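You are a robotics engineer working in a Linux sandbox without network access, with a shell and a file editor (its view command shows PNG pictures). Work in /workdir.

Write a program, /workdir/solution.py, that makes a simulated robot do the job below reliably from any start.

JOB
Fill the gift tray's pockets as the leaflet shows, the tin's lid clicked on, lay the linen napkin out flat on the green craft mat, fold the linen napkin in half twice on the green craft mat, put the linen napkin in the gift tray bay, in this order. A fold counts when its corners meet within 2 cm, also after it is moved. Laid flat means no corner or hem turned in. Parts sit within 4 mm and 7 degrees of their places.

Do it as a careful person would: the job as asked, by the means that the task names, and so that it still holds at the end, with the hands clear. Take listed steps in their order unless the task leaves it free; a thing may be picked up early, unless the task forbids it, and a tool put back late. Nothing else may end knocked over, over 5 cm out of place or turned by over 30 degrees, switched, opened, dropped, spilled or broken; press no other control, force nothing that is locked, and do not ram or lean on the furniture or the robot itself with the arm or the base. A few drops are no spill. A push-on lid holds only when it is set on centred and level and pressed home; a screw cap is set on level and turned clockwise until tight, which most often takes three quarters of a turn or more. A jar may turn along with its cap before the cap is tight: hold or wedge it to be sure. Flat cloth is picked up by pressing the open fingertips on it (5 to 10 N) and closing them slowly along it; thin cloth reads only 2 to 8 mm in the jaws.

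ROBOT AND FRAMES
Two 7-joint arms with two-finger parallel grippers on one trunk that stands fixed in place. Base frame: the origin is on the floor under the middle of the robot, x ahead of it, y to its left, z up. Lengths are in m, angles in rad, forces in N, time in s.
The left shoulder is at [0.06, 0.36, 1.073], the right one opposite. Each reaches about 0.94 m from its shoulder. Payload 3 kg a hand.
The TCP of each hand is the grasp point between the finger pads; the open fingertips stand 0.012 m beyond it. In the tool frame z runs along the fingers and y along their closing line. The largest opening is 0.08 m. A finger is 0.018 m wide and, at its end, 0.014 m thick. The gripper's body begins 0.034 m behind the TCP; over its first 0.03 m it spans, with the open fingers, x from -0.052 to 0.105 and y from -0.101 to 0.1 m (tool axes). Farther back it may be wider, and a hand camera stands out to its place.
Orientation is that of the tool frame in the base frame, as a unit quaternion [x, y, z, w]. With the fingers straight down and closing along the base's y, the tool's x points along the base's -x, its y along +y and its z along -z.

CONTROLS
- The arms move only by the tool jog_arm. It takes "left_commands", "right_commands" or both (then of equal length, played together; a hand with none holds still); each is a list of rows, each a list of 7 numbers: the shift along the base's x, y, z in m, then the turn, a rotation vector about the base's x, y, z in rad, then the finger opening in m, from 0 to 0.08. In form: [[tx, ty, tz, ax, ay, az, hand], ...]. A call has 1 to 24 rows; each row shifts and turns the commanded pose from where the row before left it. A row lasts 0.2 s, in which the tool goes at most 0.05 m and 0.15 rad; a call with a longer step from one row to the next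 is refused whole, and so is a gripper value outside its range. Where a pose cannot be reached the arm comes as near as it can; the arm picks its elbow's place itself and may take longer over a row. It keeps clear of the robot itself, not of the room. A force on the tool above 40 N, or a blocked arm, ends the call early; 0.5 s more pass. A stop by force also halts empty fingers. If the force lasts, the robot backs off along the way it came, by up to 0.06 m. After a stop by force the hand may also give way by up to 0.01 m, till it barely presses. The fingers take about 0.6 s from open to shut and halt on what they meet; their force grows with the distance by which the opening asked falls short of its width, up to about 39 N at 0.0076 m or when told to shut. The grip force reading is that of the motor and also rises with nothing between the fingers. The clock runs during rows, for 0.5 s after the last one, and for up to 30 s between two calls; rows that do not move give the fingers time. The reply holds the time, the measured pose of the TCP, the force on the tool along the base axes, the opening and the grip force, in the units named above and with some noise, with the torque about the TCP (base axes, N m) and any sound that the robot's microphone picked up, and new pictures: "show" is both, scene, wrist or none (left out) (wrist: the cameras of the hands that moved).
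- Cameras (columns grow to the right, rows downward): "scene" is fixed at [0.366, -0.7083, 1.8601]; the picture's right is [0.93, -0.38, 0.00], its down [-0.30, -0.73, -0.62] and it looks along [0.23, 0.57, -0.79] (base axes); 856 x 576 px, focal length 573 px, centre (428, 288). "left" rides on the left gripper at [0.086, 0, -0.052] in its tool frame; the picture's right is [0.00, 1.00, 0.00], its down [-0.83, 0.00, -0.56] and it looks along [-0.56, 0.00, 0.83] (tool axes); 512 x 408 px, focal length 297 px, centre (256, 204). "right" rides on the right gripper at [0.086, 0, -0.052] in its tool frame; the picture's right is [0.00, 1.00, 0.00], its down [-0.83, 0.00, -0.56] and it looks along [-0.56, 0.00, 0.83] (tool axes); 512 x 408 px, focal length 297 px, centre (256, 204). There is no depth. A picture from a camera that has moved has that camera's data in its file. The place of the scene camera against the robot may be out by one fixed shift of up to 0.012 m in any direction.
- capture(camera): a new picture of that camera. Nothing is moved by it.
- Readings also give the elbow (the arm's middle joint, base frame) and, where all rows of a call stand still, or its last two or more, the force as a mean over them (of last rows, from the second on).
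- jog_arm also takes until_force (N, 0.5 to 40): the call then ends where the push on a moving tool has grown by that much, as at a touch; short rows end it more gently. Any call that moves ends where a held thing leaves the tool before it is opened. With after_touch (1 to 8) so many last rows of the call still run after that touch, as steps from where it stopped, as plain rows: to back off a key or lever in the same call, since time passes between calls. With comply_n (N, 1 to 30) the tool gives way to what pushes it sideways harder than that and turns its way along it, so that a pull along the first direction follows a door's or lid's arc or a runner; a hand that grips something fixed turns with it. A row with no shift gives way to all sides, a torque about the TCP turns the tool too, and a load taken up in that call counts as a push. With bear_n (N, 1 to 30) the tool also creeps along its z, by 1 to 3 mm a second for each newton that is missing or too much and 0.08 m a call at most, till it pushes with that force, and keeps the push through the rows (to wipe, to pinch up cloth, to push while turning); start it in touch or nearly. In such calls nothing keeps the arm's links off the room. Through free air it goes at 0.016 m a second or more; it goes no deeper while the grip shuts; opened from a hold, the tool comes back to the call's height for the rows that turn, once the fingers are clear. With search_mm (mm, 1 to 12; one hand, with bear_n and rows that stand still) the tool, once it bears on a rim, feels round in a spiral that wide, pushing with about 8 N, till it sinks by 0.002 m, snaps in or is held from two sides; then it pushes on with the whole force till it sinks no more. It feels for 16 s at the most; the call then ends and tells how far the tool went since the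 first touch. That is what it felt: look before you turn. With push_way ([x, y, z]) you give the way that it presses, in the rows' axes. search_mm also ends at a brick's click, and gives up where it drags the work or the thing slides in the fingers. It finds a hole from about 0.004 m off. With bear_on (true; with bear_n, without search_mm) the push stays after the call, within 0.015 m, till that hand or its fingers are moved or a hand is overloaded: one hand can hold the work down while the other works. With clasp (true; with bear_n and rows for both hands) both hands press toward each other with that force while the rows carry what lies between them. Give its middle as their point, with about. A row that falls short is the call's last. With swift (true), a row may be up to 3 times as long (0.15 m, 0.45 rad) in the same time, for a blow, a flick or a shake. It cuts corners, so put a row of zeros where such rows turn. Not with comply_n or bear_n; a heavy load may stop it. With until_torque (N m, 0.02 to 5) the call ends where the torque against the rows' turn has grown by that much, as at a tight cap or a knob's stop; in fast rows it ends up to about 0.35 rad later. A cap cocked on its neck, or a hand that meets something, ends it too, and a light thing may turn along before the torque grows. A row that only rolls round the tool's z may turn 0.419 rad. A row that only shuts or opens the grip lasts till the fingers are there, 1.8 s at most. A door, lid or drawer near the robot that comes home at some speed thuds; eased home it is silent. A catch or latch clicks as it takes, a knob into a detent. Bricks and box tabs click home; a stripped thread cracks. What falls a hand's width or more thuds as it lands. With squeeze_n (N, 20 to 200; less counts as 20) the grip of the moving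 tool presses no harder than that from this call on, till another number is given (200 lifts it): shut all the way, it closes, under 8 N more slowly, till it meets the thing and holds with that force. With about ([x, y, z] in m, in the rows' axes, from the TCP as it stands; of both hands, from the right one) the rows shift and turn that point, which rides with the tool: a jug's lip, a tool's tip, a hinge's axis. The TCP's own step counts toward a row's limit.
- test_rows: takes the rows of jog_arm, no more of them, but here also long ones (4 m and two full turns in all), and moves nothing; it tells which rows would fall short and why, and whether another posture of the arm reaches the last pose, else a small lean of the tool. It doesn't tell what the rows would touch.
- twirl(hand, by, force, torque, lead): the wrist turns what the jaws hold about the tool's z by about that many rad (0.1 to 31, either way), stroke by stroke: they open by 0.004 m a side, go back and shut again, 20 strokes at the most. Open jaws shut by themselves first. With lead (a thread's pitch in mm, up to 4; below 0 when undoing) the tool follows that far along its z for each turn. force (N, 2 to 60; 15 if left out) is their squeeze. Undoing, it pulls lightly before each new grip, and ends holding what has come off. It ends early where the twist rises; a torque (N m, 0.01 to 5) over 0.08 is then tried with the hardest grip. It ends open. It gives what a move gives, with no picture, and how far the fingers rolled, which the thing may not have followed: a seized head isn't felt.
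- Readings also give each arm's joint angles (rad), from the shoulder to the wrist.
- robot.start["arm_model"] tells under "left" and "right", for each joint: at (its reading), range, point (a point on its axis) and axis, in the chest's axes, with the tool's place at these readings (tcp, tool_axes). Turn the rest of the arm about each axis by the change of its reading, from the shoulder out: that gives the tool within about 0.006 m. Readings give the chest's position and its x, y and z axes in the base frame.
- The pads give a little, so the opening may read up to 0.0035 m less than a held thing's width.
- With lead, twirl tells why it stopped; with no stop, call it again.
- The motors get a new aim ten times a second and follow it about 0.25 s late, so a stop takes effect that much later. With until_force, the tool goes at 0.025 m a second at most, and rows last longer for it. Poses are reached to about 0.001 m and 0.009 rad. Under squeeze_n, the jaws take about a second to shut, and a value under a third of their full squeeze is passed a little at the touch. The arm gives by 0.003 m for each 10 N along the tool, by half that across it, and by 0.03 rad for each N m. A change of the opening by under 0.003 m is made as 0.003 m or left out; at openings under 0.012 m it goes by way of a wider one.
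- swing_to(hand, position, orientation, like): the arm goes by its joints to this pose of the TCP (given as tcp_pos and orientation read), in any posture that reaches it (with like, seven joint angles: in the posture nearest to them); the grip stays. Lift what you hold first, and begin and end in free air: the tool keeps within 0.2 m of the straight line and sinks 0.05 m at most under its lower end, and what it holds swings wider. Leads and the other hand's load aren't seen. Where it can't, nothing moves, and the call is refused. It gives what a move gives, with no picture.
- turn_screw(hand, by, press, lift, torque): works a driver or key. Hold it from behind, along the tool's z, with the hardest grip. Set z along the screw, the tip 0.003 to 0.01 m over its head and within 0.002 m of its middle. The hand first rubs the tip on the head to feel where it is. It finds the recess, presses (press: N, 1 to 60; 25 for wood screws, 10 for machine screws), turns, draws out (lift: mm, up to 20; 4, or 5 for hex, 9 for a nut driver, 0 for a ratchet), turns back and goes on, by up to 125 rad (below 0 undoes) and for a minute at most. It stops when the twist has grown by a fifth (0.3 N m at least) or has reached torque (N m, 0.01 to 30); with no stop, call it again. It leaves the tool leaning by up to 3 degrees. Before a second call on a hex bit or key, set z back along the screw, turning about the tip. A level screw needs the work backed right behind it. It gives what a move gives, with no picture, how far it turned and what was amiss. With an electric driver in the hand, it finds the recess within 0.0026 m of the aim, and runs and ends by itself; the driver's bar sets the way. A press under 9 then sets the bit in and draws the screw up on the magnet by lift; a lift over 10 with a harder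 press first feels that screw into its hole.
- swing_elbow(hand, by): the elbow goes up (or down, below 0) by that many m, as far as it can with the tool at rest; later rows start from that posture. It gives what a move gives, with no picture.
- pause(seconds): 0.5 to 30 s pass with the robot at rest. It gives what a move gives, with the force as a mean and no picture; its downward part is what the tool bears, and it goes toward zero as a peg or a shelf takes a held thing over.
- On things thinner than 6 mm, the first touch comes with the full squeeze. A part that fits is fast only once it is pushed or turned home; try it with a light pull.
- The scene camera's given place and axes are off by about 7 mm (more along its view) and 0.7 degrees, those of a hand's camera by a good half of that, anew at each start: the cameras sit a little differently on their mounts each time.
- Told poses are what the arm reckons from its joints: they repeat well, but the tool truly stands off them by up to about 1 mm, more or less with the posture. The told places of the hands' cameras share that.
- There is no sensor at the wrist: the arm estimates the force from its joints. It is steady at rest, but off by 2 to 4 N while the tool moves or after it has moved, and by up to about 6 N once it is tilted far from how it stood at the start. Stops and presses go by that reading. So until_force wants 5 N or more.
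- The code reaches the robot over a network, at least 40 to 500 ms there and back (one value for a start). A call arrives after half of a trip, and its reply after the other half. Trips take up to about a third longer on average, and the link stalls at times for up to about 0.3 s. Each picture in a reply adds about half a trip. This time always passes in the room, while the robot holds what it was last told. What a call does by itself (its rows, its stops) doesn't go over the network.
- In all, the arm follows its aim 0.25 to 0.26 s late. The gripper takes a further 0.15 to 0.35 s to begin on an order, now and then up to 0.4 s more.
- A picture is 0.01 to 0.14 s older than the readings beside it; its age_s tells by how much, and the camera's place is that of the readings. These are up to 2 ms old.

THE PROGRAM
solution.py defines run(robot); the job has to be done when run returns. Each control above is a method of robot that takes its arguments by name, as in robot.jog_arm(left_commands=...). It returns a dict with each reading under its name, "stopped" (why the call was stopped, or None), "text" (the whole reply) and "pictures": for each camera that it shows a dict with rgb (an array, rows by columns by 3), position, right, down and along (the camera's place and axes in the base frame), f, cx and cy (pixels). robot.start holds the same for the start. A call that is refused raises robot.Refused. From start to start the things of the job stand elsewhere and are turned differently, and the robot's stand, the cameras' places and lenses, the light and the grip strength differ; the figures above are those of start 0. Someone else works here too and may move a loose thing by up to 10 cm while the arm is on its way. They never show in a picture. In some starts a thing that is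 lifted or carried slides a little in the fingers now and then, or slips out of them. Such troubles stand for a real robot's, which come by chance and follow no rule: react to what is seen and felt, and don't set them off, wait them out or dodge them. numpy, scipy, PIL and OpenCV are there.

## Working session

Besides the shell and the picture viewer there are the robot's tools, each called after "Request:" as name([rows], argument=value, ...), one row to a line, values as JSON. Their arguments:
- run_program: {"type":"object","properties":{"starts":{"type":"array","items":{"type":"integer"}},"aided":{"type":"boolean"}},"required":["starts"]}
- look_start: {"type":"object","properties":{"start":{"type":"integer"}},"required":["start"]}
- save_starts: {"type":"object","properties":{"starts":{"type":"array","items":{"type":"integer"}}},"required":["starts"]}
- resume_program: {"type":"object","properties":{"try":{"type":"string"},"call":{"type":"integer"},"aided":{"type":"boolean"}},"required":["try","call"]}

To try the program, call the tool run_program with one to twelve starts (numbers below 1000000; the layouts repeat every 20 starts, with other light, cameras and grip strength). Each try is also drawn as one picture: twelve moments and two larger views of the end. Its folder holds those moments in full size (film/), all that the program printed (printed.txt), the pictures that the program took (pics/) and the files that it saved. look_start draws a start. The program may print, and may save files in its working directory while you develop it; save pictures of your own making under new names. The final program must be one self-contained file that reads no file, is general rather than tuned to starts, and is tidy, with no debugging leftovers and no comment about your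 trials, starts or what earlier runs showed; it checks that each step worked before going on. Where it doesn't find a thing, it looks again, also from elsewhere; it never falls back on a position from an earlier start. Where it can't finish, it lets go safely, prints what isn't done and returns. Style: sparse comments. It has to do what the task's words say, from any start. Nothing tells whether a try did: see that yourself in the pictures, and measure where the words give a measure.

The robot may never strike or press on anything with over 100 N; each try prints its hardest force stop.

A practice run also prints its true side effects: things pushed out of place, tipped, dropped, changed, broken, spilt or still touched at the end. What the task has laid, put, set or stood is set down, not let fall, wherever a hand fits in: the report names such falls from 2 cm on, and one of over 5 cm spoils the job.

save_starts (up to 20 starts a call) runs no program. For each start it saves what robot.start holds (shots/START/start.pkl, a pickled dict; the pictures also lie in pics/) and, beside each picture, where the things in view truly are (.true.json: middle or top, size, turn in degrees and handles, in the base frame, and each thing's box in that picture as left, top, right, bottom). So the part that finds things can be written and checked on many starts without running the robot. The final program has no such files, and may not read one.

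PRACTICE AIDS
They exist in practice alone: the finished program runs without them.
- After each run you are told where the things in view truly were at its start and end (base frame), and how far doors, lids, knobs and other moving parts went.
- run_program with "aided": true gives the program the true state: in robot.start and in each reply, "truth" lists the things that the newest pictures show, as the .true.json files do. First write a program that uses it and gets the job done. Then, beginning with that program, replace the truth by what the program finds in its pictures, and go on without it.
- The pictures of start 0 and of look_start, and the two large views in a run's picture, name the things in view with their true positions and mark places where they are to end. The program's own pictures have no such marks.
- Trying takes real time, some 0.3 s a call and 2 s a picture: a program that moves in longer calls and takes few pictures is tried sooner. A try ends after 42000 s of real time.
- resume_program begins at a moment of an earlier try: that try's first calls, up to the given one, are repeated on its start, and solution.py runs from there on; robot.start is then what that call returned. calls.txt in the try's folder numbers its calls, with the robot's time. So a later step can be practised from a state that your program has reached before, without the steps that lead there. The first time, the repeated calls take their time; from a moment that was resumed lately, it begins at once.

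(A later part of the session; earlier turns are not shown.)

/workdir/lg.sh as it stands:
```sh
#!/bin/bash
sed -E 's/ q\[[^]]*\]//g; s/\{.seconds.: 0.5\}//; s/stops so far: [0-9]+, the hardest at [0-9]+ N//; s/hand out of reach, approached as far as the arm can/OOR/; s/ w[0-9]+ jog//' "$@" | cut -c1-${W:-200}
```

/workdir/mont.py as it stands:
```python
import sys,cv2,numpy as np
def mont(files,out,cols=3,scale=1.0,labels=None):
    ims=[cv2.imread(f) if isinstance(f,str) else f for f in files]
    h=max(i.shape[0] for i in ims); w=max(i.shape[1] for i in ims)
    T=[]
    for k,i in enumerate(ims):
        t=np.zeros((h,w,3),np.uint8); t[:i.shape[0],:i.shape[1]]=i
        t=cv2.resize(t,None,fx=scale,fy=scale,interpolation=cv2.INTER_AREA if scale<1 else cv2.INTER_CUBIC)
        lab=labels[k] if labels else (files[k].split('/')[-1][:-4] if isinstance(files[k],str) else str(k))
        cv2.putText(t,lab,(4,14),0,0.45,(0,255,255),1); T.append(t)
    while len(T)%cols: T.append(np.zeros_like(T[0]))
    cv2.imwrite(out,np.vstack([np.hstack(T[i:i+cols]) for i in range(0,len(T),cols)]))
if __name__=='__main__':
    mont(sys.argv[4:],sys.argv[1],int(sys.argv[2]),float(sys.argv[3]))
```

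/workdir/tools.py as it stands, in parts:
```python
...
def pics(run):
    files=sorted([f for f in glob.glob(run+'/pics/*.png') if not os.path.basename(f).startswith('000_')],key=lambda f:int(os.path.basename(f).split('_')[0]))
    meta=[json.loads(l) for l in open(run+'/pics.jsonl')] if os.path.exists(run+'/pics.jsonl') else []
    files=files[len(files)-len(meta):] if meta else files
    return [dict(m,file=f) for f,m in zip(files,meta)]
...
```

View /workdir/v/a.png

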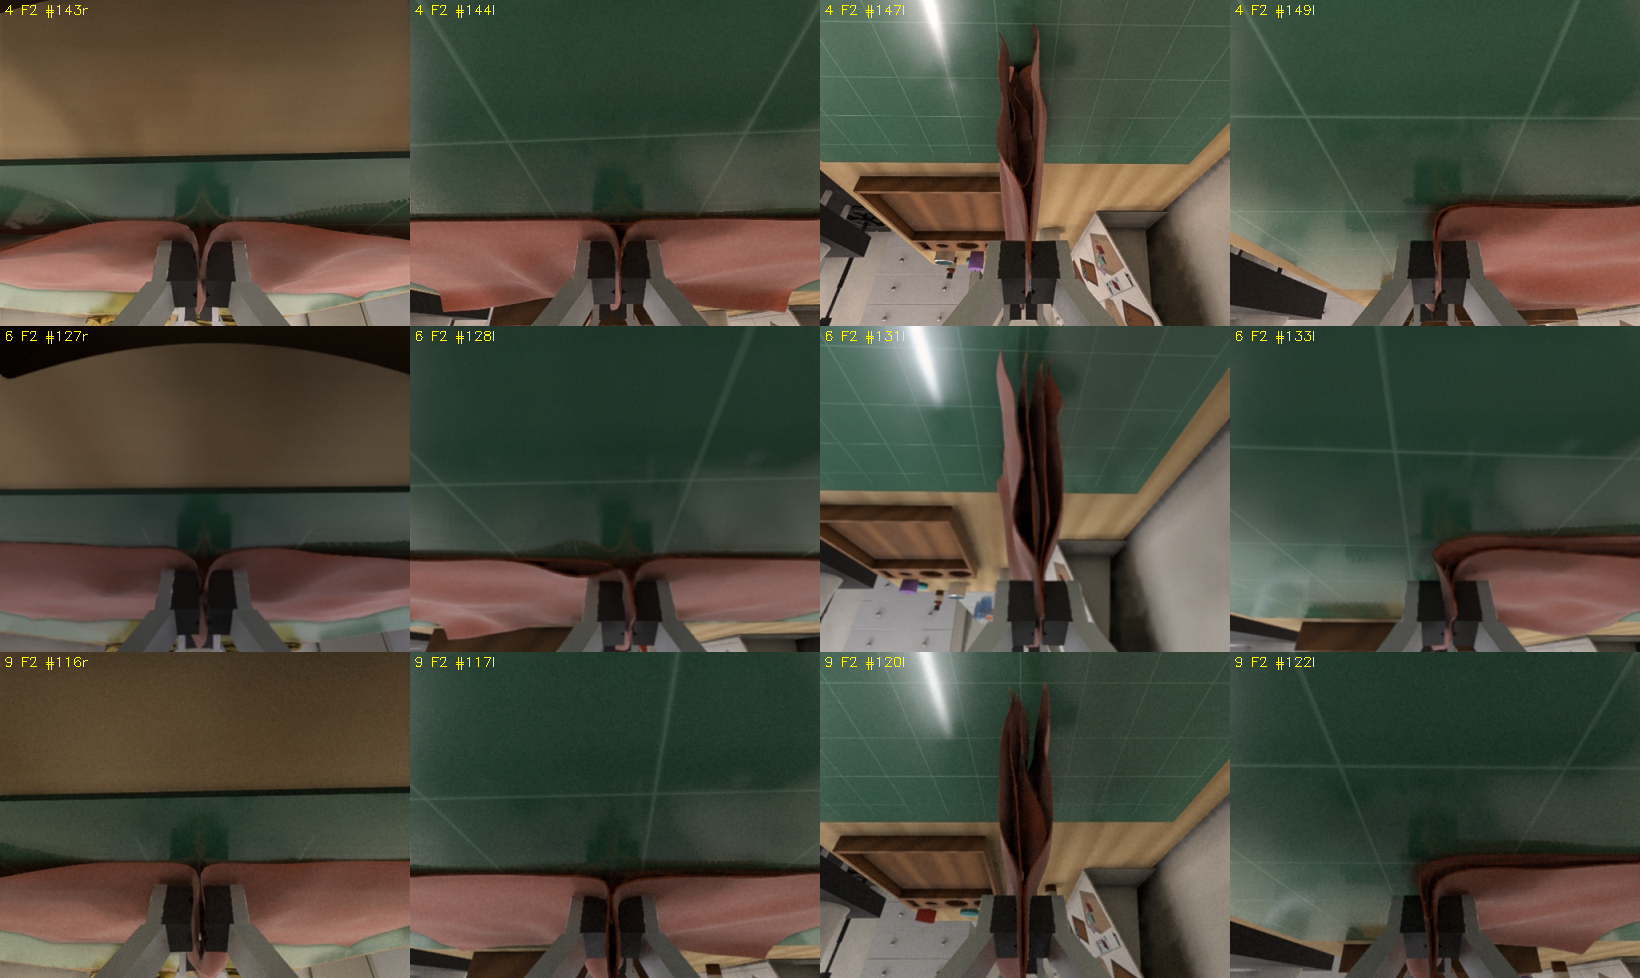

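```bash
cd /workdir; grep -h "flat?\|^mat " runs/036_start13/log.txt runs/036_start3/log.txt| cut -c1-220; echo; for s in 3 13 0 10 8 5 1 9 14 4 11 6; do echo "$s: $(cat runs/036_start$s/printed.txt | tr '\n' ' ' | cut -c1-520)"; done
```

```text
mat [0.5385 0.5445] 0.0 [0.2625 0.2865] origin [0.333 0.27 ]
flat? [0.3254 0.3295 0.3363 0.3311] skew 0.0108 dent 0.0064 blunt 0.0042 area 0.974 [-0.0041  0.0036  0.3252 -0.0092  0.3258  0.3271 -0.0053  0.3291]
flat? [0.33   0.3302 0.3339 0.3311] skew 0.0076 dent 0.0196 blunt 0.0074 area 0.975 [-0.0003  0.0042  0.3297 -0.004   0.331   0.3299 -0.      0.3341]
flat? [0.3287 0.3303 0.3352 0.3319] skew 0.0091 dent 0.0305 blunt 0.0206 area 0.970 [ 0.0026  0.0057  0.3329 -0.0025  0.3322  0.3327  0.0002  0.3344]
flat? [0.3299 0.3292 0.334  0.3307] skew 0.0065 dent 0.0400 blunt 0.0352 area 0.953 [ 0.0024  0.0039  0.3316 -0.0015  0.3312  0.3325  0.0004  0.3339]
mat [0.6855 0.5475] 0.0 [0.2625 0.2865] origin [0.419 0.257]
flat? [0.327  0.3278 0.3331 0.3273] skew 0.0122 dent 0.0172 blunt 0.0251 area 0.960 [-0.0008  0.0071  0.3262 -0.0158  0.3375  0.3171  0.0106  0.3339]
flat? [0.3273 0.329  0.3381 0.3302] skew 0.0136 dent 0.0171 blunt 0.0248 area 0.974 [ 0.0042  0.0083  0.3328 -0.0079  0.3348  0.3302  0.0046  0.3356]
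flat? [0.3288 0.3303 0.338  0.3314] skew 0.0099 dent 0.0174 blunt 0.0251 area 0.980 [ 0.0041  0.0062  0.3342 -0.0053  0.3347  0.3327  0.0033  0.335 ]
flat? [0.3301 0.3308 0.337  0.3322] skew 0.0090 dent 0.0176 blunt 0.0251 area 0.982 [ 0.0044  0.0043  0.335  -0.0052  0.3355  0.3317  0.0034  0.3344]

3: ! cup en the fingers; filled r19/22 l26/18 .B19/12 u85 =0.58 r19/23 l19/15 ?..B19/12 u-164 =0.97 =0.98 =0.99 =0.99 END o the napkin could not be laid flat 
13: r16/25 l16/19 ?.?.??r16/20 l16/20 ?..B20/19 u-155 =0.99 =1.00 =1.00 =1.00 END o the napkin could not be laid flat 
0: ~tin ~tin ~matchbox ~matchbox ~vial ~vial filled r18/22 l18/18 .B18/16 u85 =0.95 =1.00 @220 corner o1 [20, 30] h17 o1b [19, 40] h17 o2 [57, 66] h32 o2b [58, 66] h28 o3 [40, 44] h32 
10: r19/25 l23/45 .?....r19/27 l19/18 .B19/15 u85 =0.98 =0.99 @161 edge o1 [4, 7] h14 o1b [4, 6] h10 o2 [70, 90] h30 o2b [89, 91] h30 o3 [87, 88] h35 
8: ~tin ~tin ~cup ~cup filled r20/23 l16/16 ......B20/9 u-190 =0.98 =1.00 @249 corner o1 [5, 11] h17 o1b [5, 11] h16 o2 [39, 40] h22 o2b [39, 40] h23 o3 [39, 40] h40 
5: r19/23 l16/11 .B19/15 u-178 =0.36 r19/24 l16/24 ..?..???r19/25 l19/20 ..?...??r19/24 l16/21 ..B0/23 ???.B0/24 !B d corner came free; END o the napkin could not be laid flat 
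1: ! lid en the fingers; END lid the tray was not found 
9: r17/21 l17/17 .B17/13 u-188 =0.98 =1.00 @90 edge o1 [5, 7] h13 o1b [4, 6] h12 o2 [10, 12] h21 o2b [10, 11] h21 o3 [93, 94] h40 
14: ~matchbox ~matchbox ~matchbox ~matchbox ~matchbox filled r18/22 l18/16 .B18/15 u85 =0.97 =1.00 @216 corner o1 [5, 7] h13 o1b [4, 8] h5 END F2 a move ended early: fell short 
4: r16/23 l16/16 .....B16/12 u-197 =0.98 =1.00 @117 pleat o1 [8, 10] h16 o1b [7, 9] h15 o2 [59, 60] h22 o2b [58, 60] h21 o3 [60, 68] h23 
11: ! tin  tin has moved; ! tin en the fingers; filled r19/21 l22/58 .??..r19/21 l22/20 ?????r19/21 l19/12 .?.B19/15 u85 =0.45 END o the napkin could not be laid flat 
6: r21/22 l18/15 ..B16/13 u85 =0.96 =1.00 @101 edge o1 [8, 10] h14 o1b [8, 10] h9 o2 [27, 29] h17 o2b [27, 29] h25 o3 [149, 155] h53 
```

```bash
cd /workdir; grep -h "^CORNER\|^TAKE\|^TIP\|TROUBLE\|^WOUND\|^## [Bgl]" runs/036_start5/log.txt | cut -c1-150; echo; grep -h "^CORNER\|^TAKE\|TROUBLE\|^WOUND\|^## [Bgl]" runs/036_start11/log.txt | cut -c1-150
```

```text
## grab
TIP left hang [ 86.3 144.3 206.3 297.3] [ 0. -3.  2.] 125.00000000000001
TAKE right 125.0 0.0019 23.64000846023546
TIP right hang [ 13.8 253.8 277.8 421.8] [ 4.  3. -6.] 90.0
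TAKE left -90.0 0.0016 11.308846094982446
## B
CORNER yaw -65.0 B [  -8.  -34. -286.] D [ -29.   -6. -328.] ('err', [3.0, -2.0, -1.0], 48, 1)
TAKE right 85.0 0.0019 15.399350635659935
WOUND 1.0 211.75838713475628
## lay
## grab
TIP left hang [ 81.4 157.4 309.4 339.4] [0. 2. 1.] 165.0
TAKE right 133.0 0.0019 24.33002260582598
TIP right hang [ 15.3 253.3 306.3 419.3] [ 6. 10.  5.] 20.0
TAKE left -125.0 0.0016 24.12923537951417
## B
CORNER yaw -65.0 B [   4.   24. -269.] D [   3.  -18. -331.] ('err', [-3.0, -37.0, -10.0], -104, -1)
CORNER yaw -162.0 B [  20.  -11. -270.] D [ -20.    9. -331.] ('err', [-37.0, 17.0, -11.0], 180, -1)
CORNER yaw 86.0 B [ -14.  -25. -269.] D [   4.   17. -331.] None
CORNER yaw -130.0 B [  20.   -3. -270.] D [ -28.    6. -331.] ('err', [-46.0, 6.0, -13.0], 176, -1)
CORNER yaw -147.0 B [  18.  -10. -270.] D [ -24.   14. -330.] ('err', [-41.0, 25.0, -13.0], 160, -1)
CORNER yaw -218.0 B [   3.  -27. -270.] D [  -4.   22. -331.] None
CORNER yaw -195.0 B [  10.  -22. -269.] D [ -11.   22. -330.] None
CORNER yaw 5.0 B [ -28.   12. -270.] D [  20.   -4. -331.] None
TIP left hang [ 18.8 257.8 305.8 426.8] [-3. -5.  2.] 55.0
TAKE right 85.0 0.0019 25.860007733950752
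TIP right hang [ 18.5 224.5 297.5 407.5] [ 0. -1.  4.] 110.0
TAKE left -70.0 0.0019 20.51755346039095
## B
CORNER yaw -65.0 B [   8.   18. -261.] D [   7.    8. -316.] ('err', [-7.0, -66.0, -9.0], -8, 1)
CORNER yaw -2.0 B [ -11.   17. -263.] D [  -2.   14. -316.] ('err', [14.0, -18.0, -5.0], -12, 1)
CORNER yaw 66.0 B [ -16.   -5. -265.] D [ -18.    1. -315.] None
CORNER yaw -130.0 B [  19.    2. -268.] D [  18.   -4. -315.] ('err', [-27.0, -86.0, -31.0], 28, 1)
CORNER yaw -103.0 B [  16.    9. -269.] D [  19.    4. -314.] ('err', [-26.0, -67.0, -9.0], -40, 1)
CORNER yaw -7.0 B [ -10.   13. -269.] D [  -8.   20. -314.] ('err', [18.0, -17.0, -3.0], 8, 1)
CORNER yaw 40.0 B [ -19.    3. -270.] D [ -27.    5. -312.] None
CORNER yaw -195.0 B [   9.  -13. -271.] D [   7.  -20. -314.] None
TIP left hang [  4.2 261.2 294.2 418.2] [0. 8. 0.] 160.0
TAKE right 133.0 0.0019 24.14166522839698
TIP right hang [ 10. 245. 290. 414.] [ 0. -1.  4.] 170.0
TAKE left -58.0 0.0016 21.453437952925054
## B
CORNER yaw -65.0 B [ -37.  -20. -279.] D [  27.   13. -309.] ('err', [1.0, -1.0, -1.0], 12, 1)
CORNER yaw -11.0 B [   2.  -41. -281.] D [  -1.   32. -308.] ('err', [3.0, 1.0, 0.0], 72, 1)
TAKE right 98.0 0.0 23.719401341517884
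CORNER yaw -11.0 B [   2.  -40. -281.] D [   1.   31. -308.] None
CORNER yaw -130.0 B [ -33.   27. -280.] D [  22.  -21. -309.] None
CORNER yaw -195.0 B [  15.   40. -281.] D [ -11.  -29. -310.] None
CORNER yaw 5.0 B [  21.  -33. -283.] D [ -17.   32. -307.] ('err', [-1.0, 6.0, -0.0], 96, 1)
TAKE right 125.0 0.0 24.865437860612886
TROUBLE no second corner came free
TROUBLE the napkin could not be laid flat

TROUBLE the tin has moved
TROUBLE the tin is not between the fingers
## lid
## grab
TAKE right 85.0 0.0019 21.46089466914191
TAKE left -125.0 0.0022 58.96583756718804
## B
CORNER yaw -65.0 B [  -5.  -23. -214.] D [  23.   46. -293.] ('err', [1.0, 1.0, 1.0], 180, -1)
CORNER yaw -130.0 B [ -20.   -7. -213.] D [  51.  -11. -293.] None
CORNER yaw -195.0 B [ -16.   15. -214.] D [   9.  -51. -292.] None
CORNER yaw 5.0 B [  19.  -10. -213.] D [ -21.   46. -292.] ('err', [1.0, 1.0, -0.0], -112, -1)
CORNER yaw 70.0 B [  15.   12. -213.] D [ -49.    5. -290.] ('err', [13.0, -46.0, -0.0], -136, -1)
TAKE right 90.0 0.0019 21.637929660667695
TAKE left -125.0 0.0022 20.04345279636225
## B
CORNER yaw -65.0 B [ -67.   12. -274.] D [ -57.   77. -282.] None
CORNER yaw -130.0 B [  72.   64. -279.] D [  65.   63. -279.] None
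CORNER yaw -195.0 B [  81.  -39. -279.] D [  82.  -39. -280.] None
CORNER yaw 5.0 B [ -70.   17. -283.] D [ -68.   16. -283.] None
CORNER yaw 70.0 B [ -42.   14. -281.] D [ -45.   21. -286.] None
TAKE right 85.0 0.0019 21.046139788569256
TAKE left -90.0 0.0019 12.905037776000414
## B
CORNER yaw -65.0 B [  19.   85. -292.] D [ -27.    2. -322.] ('err', [-50.0, -99.0, -28.0], 172, -1)
CORNER yaw -130.0 B [  84.   25. -293.] D [ -11.   22. -322.] None
CORNER yaw -195.0 B [  59.  -64. -294.] D [  16.   19. -323.] ('err', [2.0, 0.0, 0.0], 176, -1)
TAKE right 133.0 0.0019 15.286595435217011
WOUND -1.0 327.8316460829292
## lay
TROUBLE the napkin could not be laid flat
```

```bash
cd /workdir; python3 - <<'E'
from tools import *
F=[];L=[]
for s in (13,3,5,11):
    ps=[p for p in pics(f'runs/036_start{s}') if p['tag'] in('o',) and p['cam']=='left']
    for p in ps[-4:] if s in (13,3) else ps[1:]:
        F.append(p['file']);L.append(f"{s} #{p['call']}")
mont(F,'v/a.png',4,0.75,L)
E
```

```text
(no output)
```

View /workdir/v/a.png

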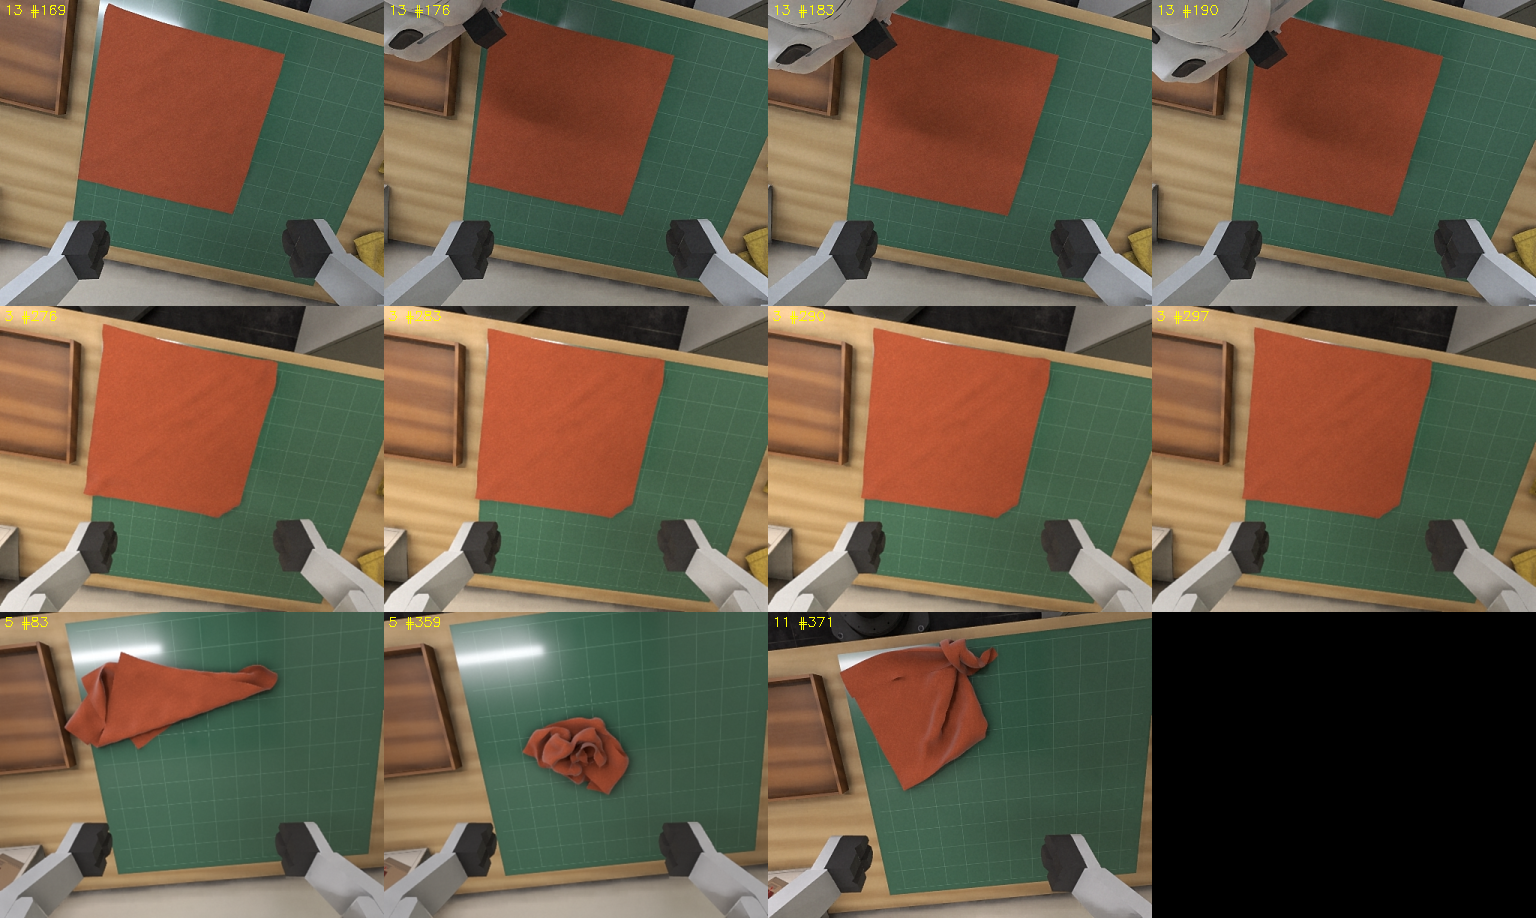

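```bash
cd /workdir; grep -E "^1(6[3-9]|7[0-6]) |FELL" runs/036_start13/log.txt | cut -c1-420; echo; sed -n '/## F2/,$p' runs/036_start14/log.txt | cut -c1-400
```

```text
163 t266.7 w2046 jog  L [0.3623, 0.5897, 0.7794] F[-2.0, -20.5, -1.5] g0.0016 29.9N q[-0.88, 0.34, 0.13, 2.86, -0.2, -0.29, -3.33] R [0.356, 0.2848, 0.7841] F[0.3, 19.7, 0.7] g0.0016 29.9N q[1.03, 0.85, 0.1, 1.6, 0.3, 0.6, 1.68]
164 pic left [[0.656, 0.26, 0.743], [0.662, 0.596, 0.743], [0.356, 0.588, 0.788], [0.355, 0.285, 0.799]] 0.9 0.799
165 pic right [[0.656, 0.26, 0.743], [0.662, 0.596, 0.743], [0.355, 0.588, 0.788], [0.356, 0.285, 0.799]] 0.9 0.799
166 t271.6 w2078 jog  L [0.3645, 0.598, 0.8605] F[0.7, -2.0, -2.9] g0.0396 0.1N q[-2.54, 0.13, 1.79, 2.84, -0.21, 0.23, -3.3] R [0.3553, 0.2774, 0.8595] F[-1.5, -0.9, 0.1] g0.0396 0.0N q[1.03, 0.69, 0.08, 1.65, 0.29, 0.73, 1.71]
167 t274.8 w2086 jog  R [0.4024, -0.2562, 1.02] F[-1.7, 0.4, 0.5] g0.0396 0.0N q[0.55, -0.55, -0.26, 2.73, -0.16, 0.95, 0.12]
168 t279.7 w2098 jog  L [0.4992, 0.4662, 1.104] F[0.2, -2.2, -1.1] g0.0796 0.0N q[-2.36, 0.16, 2.17, 2.04, -0.11, 1.55, 0.11]
169 pic left [[0.656, 0.26, 0.743], [0.66, 0.596, 0.743], [0.325, 0.601, 0.743], [0.319, 0.276, 0.743]] 0.99 0.748
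170 t284.0 w2108 jog  R [0.3573, 0.2934, 0.7946] F[-0.6, 0.0, 0.3] g0.012 0.1N q[1.07, 0.89, 0.09, 1.46, -0.1, 0.8, 0.42]
171 t287.0 w2115 jog  L [0.6321, 0.578, 0.7935] F[0.5, -1.9, -1.4] g0.0116 0.1N q[-2.65, -0.95, 2.22, 1.89, 1.01, 0.87, -0.18]
172 t288.6 w2120 jog  L [0.6319, 0.5792, 0.7694] F[2.0, -1.6, -2.3] g0.0116 0.1N q[-2.66, -1.01, 2.24, 1.86, 1.08, 0.86, -0.21] R [0.3574, 0.2938, 0.7705] F[-0.4, 0.1, -0.2] g0.012 0.0N q[1.07, 0.94, 0.09, 1.44, -0.1, 0.77, 0.42]
173 t291.9 w2138 jog  L [0.642, 0.5786, 0.8136] F[1.3, -2.3, -1.8] g0.0116 0.1N q[-2.58, -1.0, 2.12, 1.85, 1.07, 0.97, -0.2] R [0.3607, 0.2968, 0.8137] F[-0.7, -0.1, 1.2] g0.012 0.1N q[1.06, 0.86, 0.1, 1.44, -0.1, 0.84, 0.41]
174 t292.7 w2141 jog  R [0.3607, 0.2971, 0.8279] F[-0.5, 0.4, 0.9] g0.012 0.0N q[1.06, 0.84, 0.1, 1.45, -0.1, 0.86, 0.41] right hand out of reach, approached as far as the arm can: row 1 (row 1: the arm would meet the other arm; short by 0.018 m and 0.0 rad)
FELL SHORT right [ 0.4    -0.2505  1.02  ]
175 t295.0 w2147 jog  L [0.5003, 0.4599, 1.1044] F[0.5, -0.8, -0.4] g0.0796 0.0N q[-1.74, -0.55, 1.3, 2.02, 0.41, 1.64, -0.4]
176 pic left [[0.661, 0.264, 0.743], [0.667, 0.601, 0.743], [0.331, 0.608, 0.743], [0.324, 0.278, 0.743]] 1.0 0.747
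FELL SHORT right [ 0.4    -0.2505  1.02  ]
FELL SHORT right [ 0.4    -0.2505  1.02  ]

## F2
238 t339.6 w1785 jog  R [0.5055, 0.1627, 0.797] F[1.1, -1.9, 0.7] g0.0605 0.1N q[0.93, 0.74, -0.06, 1.8, 0.68, 0.41, -1.25]
239 t341.0 w1788 jog  L [0.5101, 0.2437, 0.9687] F[-0.1, -2.0, 0.0] g0.06 0.0N q[0.2, -0.01, 0.04, 2.34, 0.03, 1.0, -0.47] left hand out of reach, approached as far as the arm can: row 4 (row 4: the arm would meet the other arm; short by 0.016 m and 0.087 rad)
FELL SHORT left [0.5095 0.2923 0.796 ]
TROUBLE a move ended early: fell short
```

```bash
cd /workdir; sed -n '/## lid/,$p' runs/036_start1/log.txt | W=210 ./lg.sh | head -60
```

```text
## lid
plan lid [25.7943  0.0154 -0.1745  0.5236  0.      0.057 ]
60 t103.3  R [0.3442, -0.4138, 0.8443] F[1.1, 2.0, 0.9] g0.0792 0.1N
61 pic right
refind lid 0.9166666666666666
near lid err [0.3 0.  0. ] true [0.345, -0.414, 0.746] [0.74, 0.752] tilt 0 
62 t105.4  R [0.3446, -0.4141, 0.7768] F[1.1, 0.1, -0.4] g0.0792 0.0N
63 t107.2 {'until_force': 9} R [0.3451, -0.4139, 0.7546] F[1.6, 0.5, 0.9] g0.0792 0.0N
64 pic right
in hand lid 0.0 [0. 0. 0.]
hand lid err [45.3 38.   0. ] true [0.3, -0.452, 0.746] [0.74, 0.752] tilt 0 
TROUBLE the lid is not between the fingers
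65 pic right
66 t109.7  R [0.345, -0.4141, 0.7547] F[1.7, 0.5, 1.0] g0.0792 0.1N
67 t111.7  R [0.3441, -0.414, 0.8794] F[1.4, -0.8, -0.5] g0.0792 0.1N
68 t112.8  R [0.3442, -0.4141, 0.8792] F[1.5, -0.1, 0.0] g0.0792 0.0N
69 t115.4  R [0.4711, -0.18, 1.106] F[-1.4, 0.9, 0.4] g0.0792 0.0N
70 pic right
71 t118.0  R [0.5364, -0.1799, 1.1959] F[-1.5, -0.1, 0.5] g0.0792 0.0N
72 pic right
73 t121.7  R [0.5183, 0.0172, 1.1967] F[0.6, 1.0, -1.2] g0.0792 0.0N
74 pic right
75 t126.5  R [0.557, -0.4194, 1.1968] F[-0.1, 0.4, 1.0] g0.0792 0.0N
76 pic right
77 t130.6  R [0.6291, -0.1127, 1.1061] F[0.7, 1.2, 0.7] g0.0792 0.1N
78 pic right
TROUBLE the tray was not found
```

```bash
cd /workdir; for s in 14 0; do echo "=== $s"; sed -n '/## tin/,/## mat$/p' runs/036_start$s/log.txt | grep -E "^##|^landed|^slid|^plan|^hand|^seated.*err|^tray|until_force': 12" | W=170 ./lg.sh | awk '/## matchbox/{p=1} /## vial/{p=0} p' ; done
```

```text
=== 14
## matchbox
plan matchbox [ 0.48    0.032   0.     -0.2616  1.5721  0.015 ]
hand matchbox err [ 0.2  0.4 -0.4] true [0.48, -0.37, 0.758] [0.74, 0.776] tilt 0 0.1
hand matchbox err [-0.4  0.8  0.5] true [0.48, -0.37, 0.758] [0.74, 0.776] tilt 0 0.8
tray [-0.8449  0.1924 -1.7336] 0.67
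hand matchbox err [-1.6 -0.9  0.6] true [0.375, -0.192, 0.833] [0.815, 0.851] tilt 0 1.9
slid [ 0.5746  0.715  -0.3067] [-0.0736 -1.3597 -1.2921]
hand matchbox err [-1.1 -3.1  4.1] true [0.375, -0.192, 0.793] [0.775, 0.812] tilt 0 0.8
slid [ 2.9547  0.0956 -3.5958] [ 0.32   -0.7753 -0.1877]
107 t133.1 {'until_force': 12} R [0.3752, -0.1893, 0.7982] F[-0.9, -0.1, 1.1] g0.0147 16.5N stopped in row 3 (right hand): the force on the tool changed by as much as was
landed 0 [ 0.8452  0.3711 18.2835]
hand matchbox err [-0.9 -4.   4.2] true [0.375, -0.188, 0.791] [0.773, 0.81] tilt 1 0.5
slid [ 2.5187  0.2212 -4.3459] [ 0.4203 -0.2612  0.1646]
111 t136.0 {'until_force': 12} R [0.3741, -0.1869, 0.7984] F[0.2, -2.3, 1.7] g0.0147 16.2N stopped in row 2 (right hand): the force on the tool changed by as much as was 
landed 0.003 [-0.4703  3.0103 19.255 ]
hand matchbox err [-0.7 -4.6  4.6] true [0.374, -0.186, 0.79] [0.772, 0.809] tilt 1 1.1
slid [ 3.1624  0.3433 -4.6565] [ 0.9897  0.1034 -0.0162]
115 t139.0 {'until_force': 12} R [0.374, -0.192, 0.7964] F[0.2, -0.6, 0.0] g0.0145 16.3N stopped in row 3 (right hand): the force on the tool changed by as much as was as
landed -0.003 [-0.4123 -2.5782 17.5459]
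hand matchbox err [-1.4 -3.9  4.7] true [0.375, -0.192, 0.79] [0.772, 0.809] tilt 1 0.5
slid [ 3.4491  0.1192 -4.7693] [ 1.0196 -0.4002  0.1537]
119 t142.0 {'until_force': 12} R [0.3748, -0.1899, 0.7981] F[0.4, -1.7, 0.6] g0.0147 16.3N stopped in row 3 (right hand): the force on the tool changed by as much as was 
landed 0 [ 0.3924 -0.7664 19.3599]
hand matchbox err [-0.9 -4.3  4.2] true [0.375, -0.189, 0.79] [0.772, 0.808] tilt 0 0.1
slid [ 3.2936  0.2449 -4.9624] [0.7917 0.0835 0.7903]
123 t144.9 {'until_force': 12} R [0.375, -0.1831, 0.7986] F[0.5, -3.4, 3.8] g0.0145 16.1N stopped in row 2 (right hand): the force on the tool changed by as much as was a
landed 0.006 [ 0.5051  6.0763 20.0676]
hand matchbox err [-1.1 -4.5  4.5] true [0.375, -0.182, 0.79] [0.772, 0.808] tilt 1 0.9
slid [ 3.3066  0.047  -4.4999] [ 0.5586 -0.0546 -0.1458]
127 t148.6 {'until_force': 12} R [0.3738, -0.1949, 0.7827] F[0.1, -0.8, 0.2] g0.0147 16.6N stopped in row 7 (right hand): the force on the tool changed by as much as was 
landed -0.006 [-0.2686 -5.7383  3.705 ]
seated matchbox err [0.7 0.6 0. ] true [0.374, -0.194, 0.77] [0.752, 0.788] tilt 0 0.2
=== 0
## matchbox
plan matchbox [ 2.3079  0.0334 -0.1745 -0.764  -0.0014  0.053 ]
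hand matchbox err [ 0.1  0.5 -0.6] true [0.62, -0.319, 0.758] [0.74, 0.776] tilt 0 0.3
hand matchbox err [-0.1  0.5 -0.4] true [0.62, -0.319, 0.758] [0.74, 0.776] tilt 0 0.4
tray [-2.0447  0.3003 -2.122 ] 0.64
hand matchbox err [ 0.4  0.7 -0.6] true [0.475, -0.191, 0.834] [0.816, 0.852] tilt 0 0.5
slid [-0.5409  0.1136 -0.2265] [-0.4521  0.4043 -0.1405]
hand matchbox err [-1.   0.4  0.2] true [0.473, -0.19, 0.794] [0.776, 0.812] tilt 0 0.1
slid [ 0.6702  0.1383 -0.5432] [-0.0625  2.115   0.1907]
115 t137.6 {'until_force': 12} R [0.4718, -0.1904, 0.7992] F[-0.8, -0.9, 2.9] g0.0526 19.4N stopped in row 4 (right hand): the force on the tool changed by as much as was
landed 0 [-1.2935  0.6806 14.4959]
hand matchbox err [-0.8 -0.2 -0.1] true [0.473, -0.19, 0.794] [0.775, 0.812] tilt 0 -0.0
slid [ 0.7534 -0.1758 -0.4541] [-0.0371  2.1911  0.2404]
119 t140.4 {'until_force': 12} R [0.4762, -0.1914, 0.8007] F[-1.1, -0.9, 2.0] g0.0526 19.6N stopped in row 3 (right hand): the force on the tool changed by as much as was
landed 0.003 [ 3.1065 -0.3194 15.9959]
hand matchbox err [-0.6  0.2 -0. ] true [0.478, -0.191, 0.794] [0.776, 0.812] tilt 0 -0.1
slid [ 0.3672  0.159  -0.2019] [-0.0203  2.8879  0.2847]
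123 t144.3 {'until_force': 12} R [0.4701, -0.1906, 0.7844] F[-0.6, -0.9, 3.7] g0.0526 19.4N stopped in row 7 (right hand): the force on the tool changed by as much as was
landed -0.003 [-2.6672  0.5056 -0.289 ]
seated matchbox err [1.  0.8 0. ] true [0.471, -0.191, 0.77] [0.752, 0.788] tilt 0 -0.3
```

```bash
cd /workdir; for s in 0 8; do echo "=== $s"; sed -n '/## tin/,/## cup$/p' runs/036_start$s/log.txt | W=170 ./lg.sh | grep -v "pic right" | head -40 ; done
```

```text
=== 0
## tin
plan tin [0.082  0.031  0.     0.2618 0.2618 0.052 ]
22 t38.3  R [0.598, -0.4425, 0.844] F[-0.6, -1.5, 2.0] g0.074 0.1N
refind tin 1.0
near tin err [0.1 0.3 0. ] true [0.596, -0.443, 0.76] [0.74, 0.78] tilt 0 
24 t39.2  R [0.5973, -0.4423, 0.8045] F[-1.2, 0.2, 1.8] g0.074 0.0N
25 t41.2 {'until_force': 9} R [0.5976, -0.4428, 0.7701] F[-1.8, -0.2, 2.3] g0.074 0.1N
in hand tin 1.0 [-0.0074  0.0353  0.    ]
hand tin err [-0.3  0.1 -0.2] true [0.596, -0.443, 0.76] [0.74, 0.78] tilt 0 
27 t43.0 {'squeeze_n': 200} R [0.5976, -0.4427, 0.7703] F[-2.0, -0.2, 2.3] g0.052 39.3N
in hand tin 0.6018518518518519 [ 0.0376 -0.3006  0.    ]
hand tin err [ 0.4  0.2 -0.4] true [0.596, -0.443, 0.76] [0.74, 0.78] tilt 0 
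29 t44.4  R [0.5972, -0.4425, 0.8449] F[-1.4, -0.4, 0.0] g0.052 39.3N
30 t47.3  R [0.5783, -0.1923, 0.8457] F[0.4, -2.0, 0.2] g0.052 39.4N
tray [-0.5452  0.1022  1.0691] 0.55
in hand tin 0.5555555555555555 [ 0.1351 -0.4045  0.2412]
hand tin err [ 0.5  0.6 -1.2] true [0.577, -0.193, 0.836] [0.815, 0.856] tilt 0 
slid [-0.3275 -0.1075  0.1701] [0.2452 0.1467 0.0008]
32 t48.5  R [0.5796, -0.191, 0.8059] F[-2.1, -1.8, -0.3] g0.052 39.6N
in hand tin 0.5555555555555555 [ 0.6038 -0.3336  0.2426]
hand tin err [-0.1  1.4 -0.3] true [0.578, -0.192, 0.796] [0.776, 0.816] tilt 0 
slid [ 0.351   0.6559 -0.5325] [-0.6499 -0.1953 -0.0028]
34 t49.5  R [0.5797, -0.1912, 0.8005] F[-0.6, -1.6, 1.9] g0.052 39.2N
35 t50.9 {'until_force': 12} R [0.5796, -0.1907, 0.7954] F[0.5, 0.8, -0.1] g0.052 39.2N stopped in row 4 (right hand): the force on the tool changed by as much as was ask
landed 0 [ 1.2668  0.2276 13.0958]
36 t51.9  R [0.5793, -0.1919, 0.8059] F[0.8, 0.0, 0.0] g0.052 39.1N
in hand tin 0.5092592592592592 [-0.0446 -0.502   0.3563]
hand tin err [-0.   1.1 -0.7] true [0.578, -0.193, 0.796] [0.776, 0.816] tilt 0 
slid [ 0.0745  0.196  -0.151 ] [ 0.0058 -0.0744  0.0002]
38 t52.8  R [0.5814, -0.1909, 0.801] F[-0.7, -0.3, 1.8] g0.052 39.6N
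39 t54.3 {'until_force': 12} R [0.5811, -0.1906, 0.7953] F[1.1, -0.1, 0.5] g0.052 38.9N stopped in row 5 (right hand): the force on the tool changed by as much as was ask
landed 0.003 [ 2.5023  0.4755 13.0061]
40 t55.3  R [0.5814, -0.191, 0.8067] F[-0.2, 0.4, 0.0] g0.052 39.0N
in hand tin 0.5555555555555555 [ 0.3121 -0.0629  0.3547]
hand tin err [-0.   1.  -0.9] true [0.58, -0.192, 0.797] [0.776, 0.817] tilt 0 
slid [ 0.1476  0.0976 -0.1225] [-0.0676 -0.0399 -0.0005]
42 t56.3  R [0.5759, -0.1916, 0.8011] F[0.2, -1.8, 0.9] g0.052 39.3N
43 t58.3 {'until_force': 12} R [0.5762, -0.1922, 0.7822] F[0.1, -0.1, 1.1] g0.052 38.8N stopped in row 7 (right hand): the force on the tool changed by as much as was ask
landed -0.003 [-2.1413 -1.2124 -0.1047]
44 t59.5  R [0.5762, -0.1922, 0.7822] F[-0.7, -0.4, 1.6] g0.064 0.1N
=== 8
## tin
plan tin [0.0292 0.031  0.     0.2618 0.2618 0.052 ]
22 t39.9  R [0.5851, -0.3627, 0.8448] F[0.1, 0.3, 0.4] g0.0741 0.0N
refind tin 1.0
near tin err [-0.7  0.1  0. ] true [0.584, -0.365, 0.76] [0.74, 0.78] tilt 0 
24 t41.9  R [0.5842, -0.364, 0.8049] F[0.4, 1.5, 0.2] g0.0741 0.0N
25 t44.0 {'until_force': 9} R [0.5841, -0.3638, 0.771] F[1.1, 0.8, 0.1] g0.0741 0.1N
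in hand tin 1.0 [0.1771 0.1443 0.    ]
hand tin err [-1.   0.1 -0.3] true [0.584, -0.365, 0.76] [0.74, 0.78] tilt 0 
27 t46.1 {'squeeze_n': 200} R [0.584, -0.3637, 0.7709] F[1.1, 0.8, 0.6] g0.0519 41.9N
in hand tin 1.0 [ 0.2694  0.0408 -0.    ]
hand tin err [-1.   0.3 -0.3] true [0.584, -0.364, 0.76] [0.74, 0.78] tilt 0 
29 t47.8  R [0.5842, -0.364, 0.8459] F[0.2, 0.5, -1.1] g0.0519 42.0N
30 t49.7  R [0.577, -0.2405, 0.8457] F[-0.2, 1.3, -1.1] g0.0519 41.6N
tray [0.0609 0.0934 0.0677] 0.56
in hand tin 1.0 [0.9409 0.5437 0.1137]
hand tin err [-2.4  1.1  0.6] true [0.577, -0.241, 0.835] [0.815, 0.855] tilt 0 
slid [ 1.1516  0.9308 -1.1315] [-0.7789  0.3108 -0.0016]
32 t51.3  R [0.5782, -0.2403, 0.8068] F[-0.2, 1.9, -1.1] g0.0519 42.3N
in hand tin 1.0 [0.9281 0.6223 0.1138]
hand tin err [-2.7  0.9  0.3] true [0.578, -0.241, 0.796] [0.776, 0.816] tilt 0 
slid [ 1.751   0.6647 -0.7596] [-0.8021  0.5036 -0.0009]
34 t52.6  R [0.578, -0.2401, 0.8018] F[-0.1, 2.1, -0.4] g0.0519 42.3N
35 t54.2 {'until_force': 12} R [0.5782, -0.2406, 0.7956] F[1.3, 1.5, -2.0] g0.0519 41.9N stopped in row 5 (right hand): the force on the tool changed by as much as was as
landed 0 [ 0.9398  0.7108 12.7024]
36 t55.3  R [0.5782, -0.2408, 0.8069] F[0.1, 1.7, -1.4] g0.0519 42.3N
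in hand tin 1.0 [0.9572 0.4867 0.1137]
hand tin err [-2.4  0.7  0.8] true [0.578, -0.241, 0.796] [0.776, 0.816] tilt 0 
slid [ 1.3907  0.8775 -1.0815] [-0.7799  0.2515 -0.0016]
38 t56.6  R [0.5805, -0.2397, 0.802] F[0.5, 1.4, -0.5] g0.0519 41.8N
39 t58.1 {'until_force': 12} R [0.5805, -0.2401, 0.7977] F[0.8, 0.9, 1.3] g0.0519 42.0N stopped in row 4 (right hand): the force on the tool changed by as much as was ask
landed 0.003 [ 3.2398  1.2108 14.8024]
40 t59.0  R [0.5801, -0.2403, 0.8061] F[0.1, 0.9, -0.4] g0.0519 42.5N
in hand tin 1.0 [1.0544 0.4486 0.1137]
hand tin err [-2.3  0.9  1.2] true [0.58, -0.241, 0.795] [0.775, 0.816] tilt 0 
slid [ 1.247   0.5363 -1.3326] [-0.8638  0.1894 -0.0017]
42 t60.2  R [0.5739, -0.2423, 0.8016] F[0.6, 0.8, -1.6] g0.0519 41.8N
43 t62.6 {'until_force': 12} R [0.5748, -0.242, 0.7828] F[0.3, -0.1, -0.1] g0.0519 42.5N stopped in row 7 (right hand): the force on the tool changed by as much as was as
landed -0.003 [-2.3989 -0.6811 -0.0995]
44 t63.9  R [0.5743, -0.2429, 0.7827] F[0.8, -0.3, 0.2] g0.064 0.0N
```

```bash
cd /workdir; python3 - <<'E'
import json,glob,numpy as np
for r in sorted(glob.glob('runs/03[56]_start*')):
    out=[]
    for l in open(r+'/pics.jsonl'):
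        m=json.loads(l)
        if m['tag'] in('o','o1','o1b','o2','o3') and m['cam']=='left':
            q=m['state']['left_joint angles']
            if abs(q[2])>0.6 or abs(q[4])>0.9: out.append((m['call'],m['tag'],np.round(q,1).tolist(),np.round(m['state']['left_elbow'],2).tolist()))
    if out: print(r,len(out),out[0],out[-1])
E
grep -l swing_to src/*.py; grep -h "FELL SHORT" -B1 runs/036_start*/log.txt | grep -o "row [0-9]*: [^;]*" | sed 's/row [0-9]*: //' | sort | uniq -c
```

```text
runs/035_start10 1 (155, 'o', [-1.5, -0.4, 1.2, 2.0, 0.3, 1.6, -0.3], [0.14, 0.26, 1.37]) (155, 'o', [-1.5, -0.4, 1.2, 2.0, 0.3, 1.6, -0.3], [0.14, 0.26, 1.37])
runs/035_start13 1 (227, 'o', [0.6, -0.1, -0.8, 2.1, -0.1, 1.5, 0.1], [0.1, 0.4, 1.39]) (227, 'o', [0.6, -0.1, -0.8, 2.1, -0.1, 1.5, 0.1], [0.1, 0.4, 1.39])
runs/035_start3 1 (282, 'o', [-1.0, 0.3, 0.9, 1.7, -0.2, 1.6, 0.1], [0.19, 0.44, 1.36]) (282, 'o', [-1.0, 0.3, 0.9, 1.7, -0.2, 1.6, 0.1], [0.19, 0.44, 1.36])
runs/035_start5 1 (142, 'o', [-1.0, -0.2, 1.0, 2.1, 0.1, 1.6, -0.1], [0.1, 0.3, 1.39]) (142, 'o', [-1.0, -0.2, 1.0, 2.1, 0.1, 1.6, -0.1], [0.1, 0.3, 1.39])
runs/035_start6 3 (103, 'o1', [-0.7, -0.0, 0.9, 2.1, 0.0, 1.4, -0.0], [0.13, 0.34, 1.39]) (130, 'o3', [-0.0, 0.7, 1.1, 1.7, -0.4, 1.3, 0.8], [0.3, 0.3, 1.29])
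runs/035_start8 3 (141, 'o2', [-0.3, 0.4, 0.7, 1.9, -0.3, 1.3, 0.2], [0.26, 0.37, 1.33]) (158, 'o3', [0.3, 0.8, 0.6, 1.2, -0.3, 1.5, 0.6], [0.31, 0.24, 1.24])
runs/035_start9 1 (238, 'o', [-0.5, -0.1, 0.7, 2.0, 0.0, 1.5, -0.0], [0.13, 0.34, 1.39]) (238, 'o', [-0.5, -0.1, 0.7, 2.0, 0.0, 1.5, -0.0], [0.13, 0.34, 1.39])
runs/036_start0 2 (257, 'o2', [-0.3, 0.5, 0.7, 1.9, -0.3, 1.3, 0.2], [0.26, 0.38, 1.33]) (275, 'o3', [0.2, 0.8, 0.6, 1.3, -0.3, 1.5, 0.5], [0.31, 0.26, 1.25])
runs/036_start13 4 (169, 'o', [-2.4, 0.2, 2.2, 2.0, -0.1, 1.5, 0.1], [0.1, 0.41, 1.39]) (190, 'o', [-1.8, -0.6, 1.3, 2.0, 0.4, 1.6, -0.4], [0.17, 0.22, 1.35])
runs/036_start3 3 (283, 'o', [-0.7, 0.2, 0.6, 1.7, -0.1, 1.6, 0.1], [0.18, 0.41, 1.37]) (297, 'o', [-0.7, 0.2, 0.6, 1.7, -0.1, 1.6, 0.1], [0.18, 0.41, 1.37])
runs/036_start4 6 (110, 'o', [-2.1, -0.1, 2.4, 1.8, 0.1, 1.6, -0.1], [0.16, 0.31, 1.38]) (172, 'o3', [-1.9, -0.9, 2.4, 1.2, 0.7, 1.6, 0.2], [0.2, 0.11, 1.23])
runs/036_start5 2 (83, 'o', [-0.9, -0.2, 1.0, 2.1, 0.1, 1.5, -0.1], [0.1, 0.3, 1.39]) (359, 'o', [-1.1, -0.3, 1.2, 2.1, 0.2, 1.6, -0.2], [0.1, 0.27, 1.38])
runs/036_start8 6 (242, 'o', [-2.3, -0.3, 2.3, 1.7, 0.2, 1.6, -0.1], [0.2, 0.29, 1.36]) (304, 'o3', [-1.9, -0.9, 2.2, 1.2, 0.8, 1.6, 0.1], [0.21, 0.11, 1.22])
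runs/036_start9 6 (83, 'o', [-1.4, -0.5, 1.4, 2.0, 0.4, 1.6, -0.4], [0.11, 0.2, 1.35]) (145, 'o3', [-1.8, -0.6, 2.4, 1.5, 0.5, 1.5, 0.2], [0.17, 0.14, 1.29])
      5 the arm would meet the other arm
```

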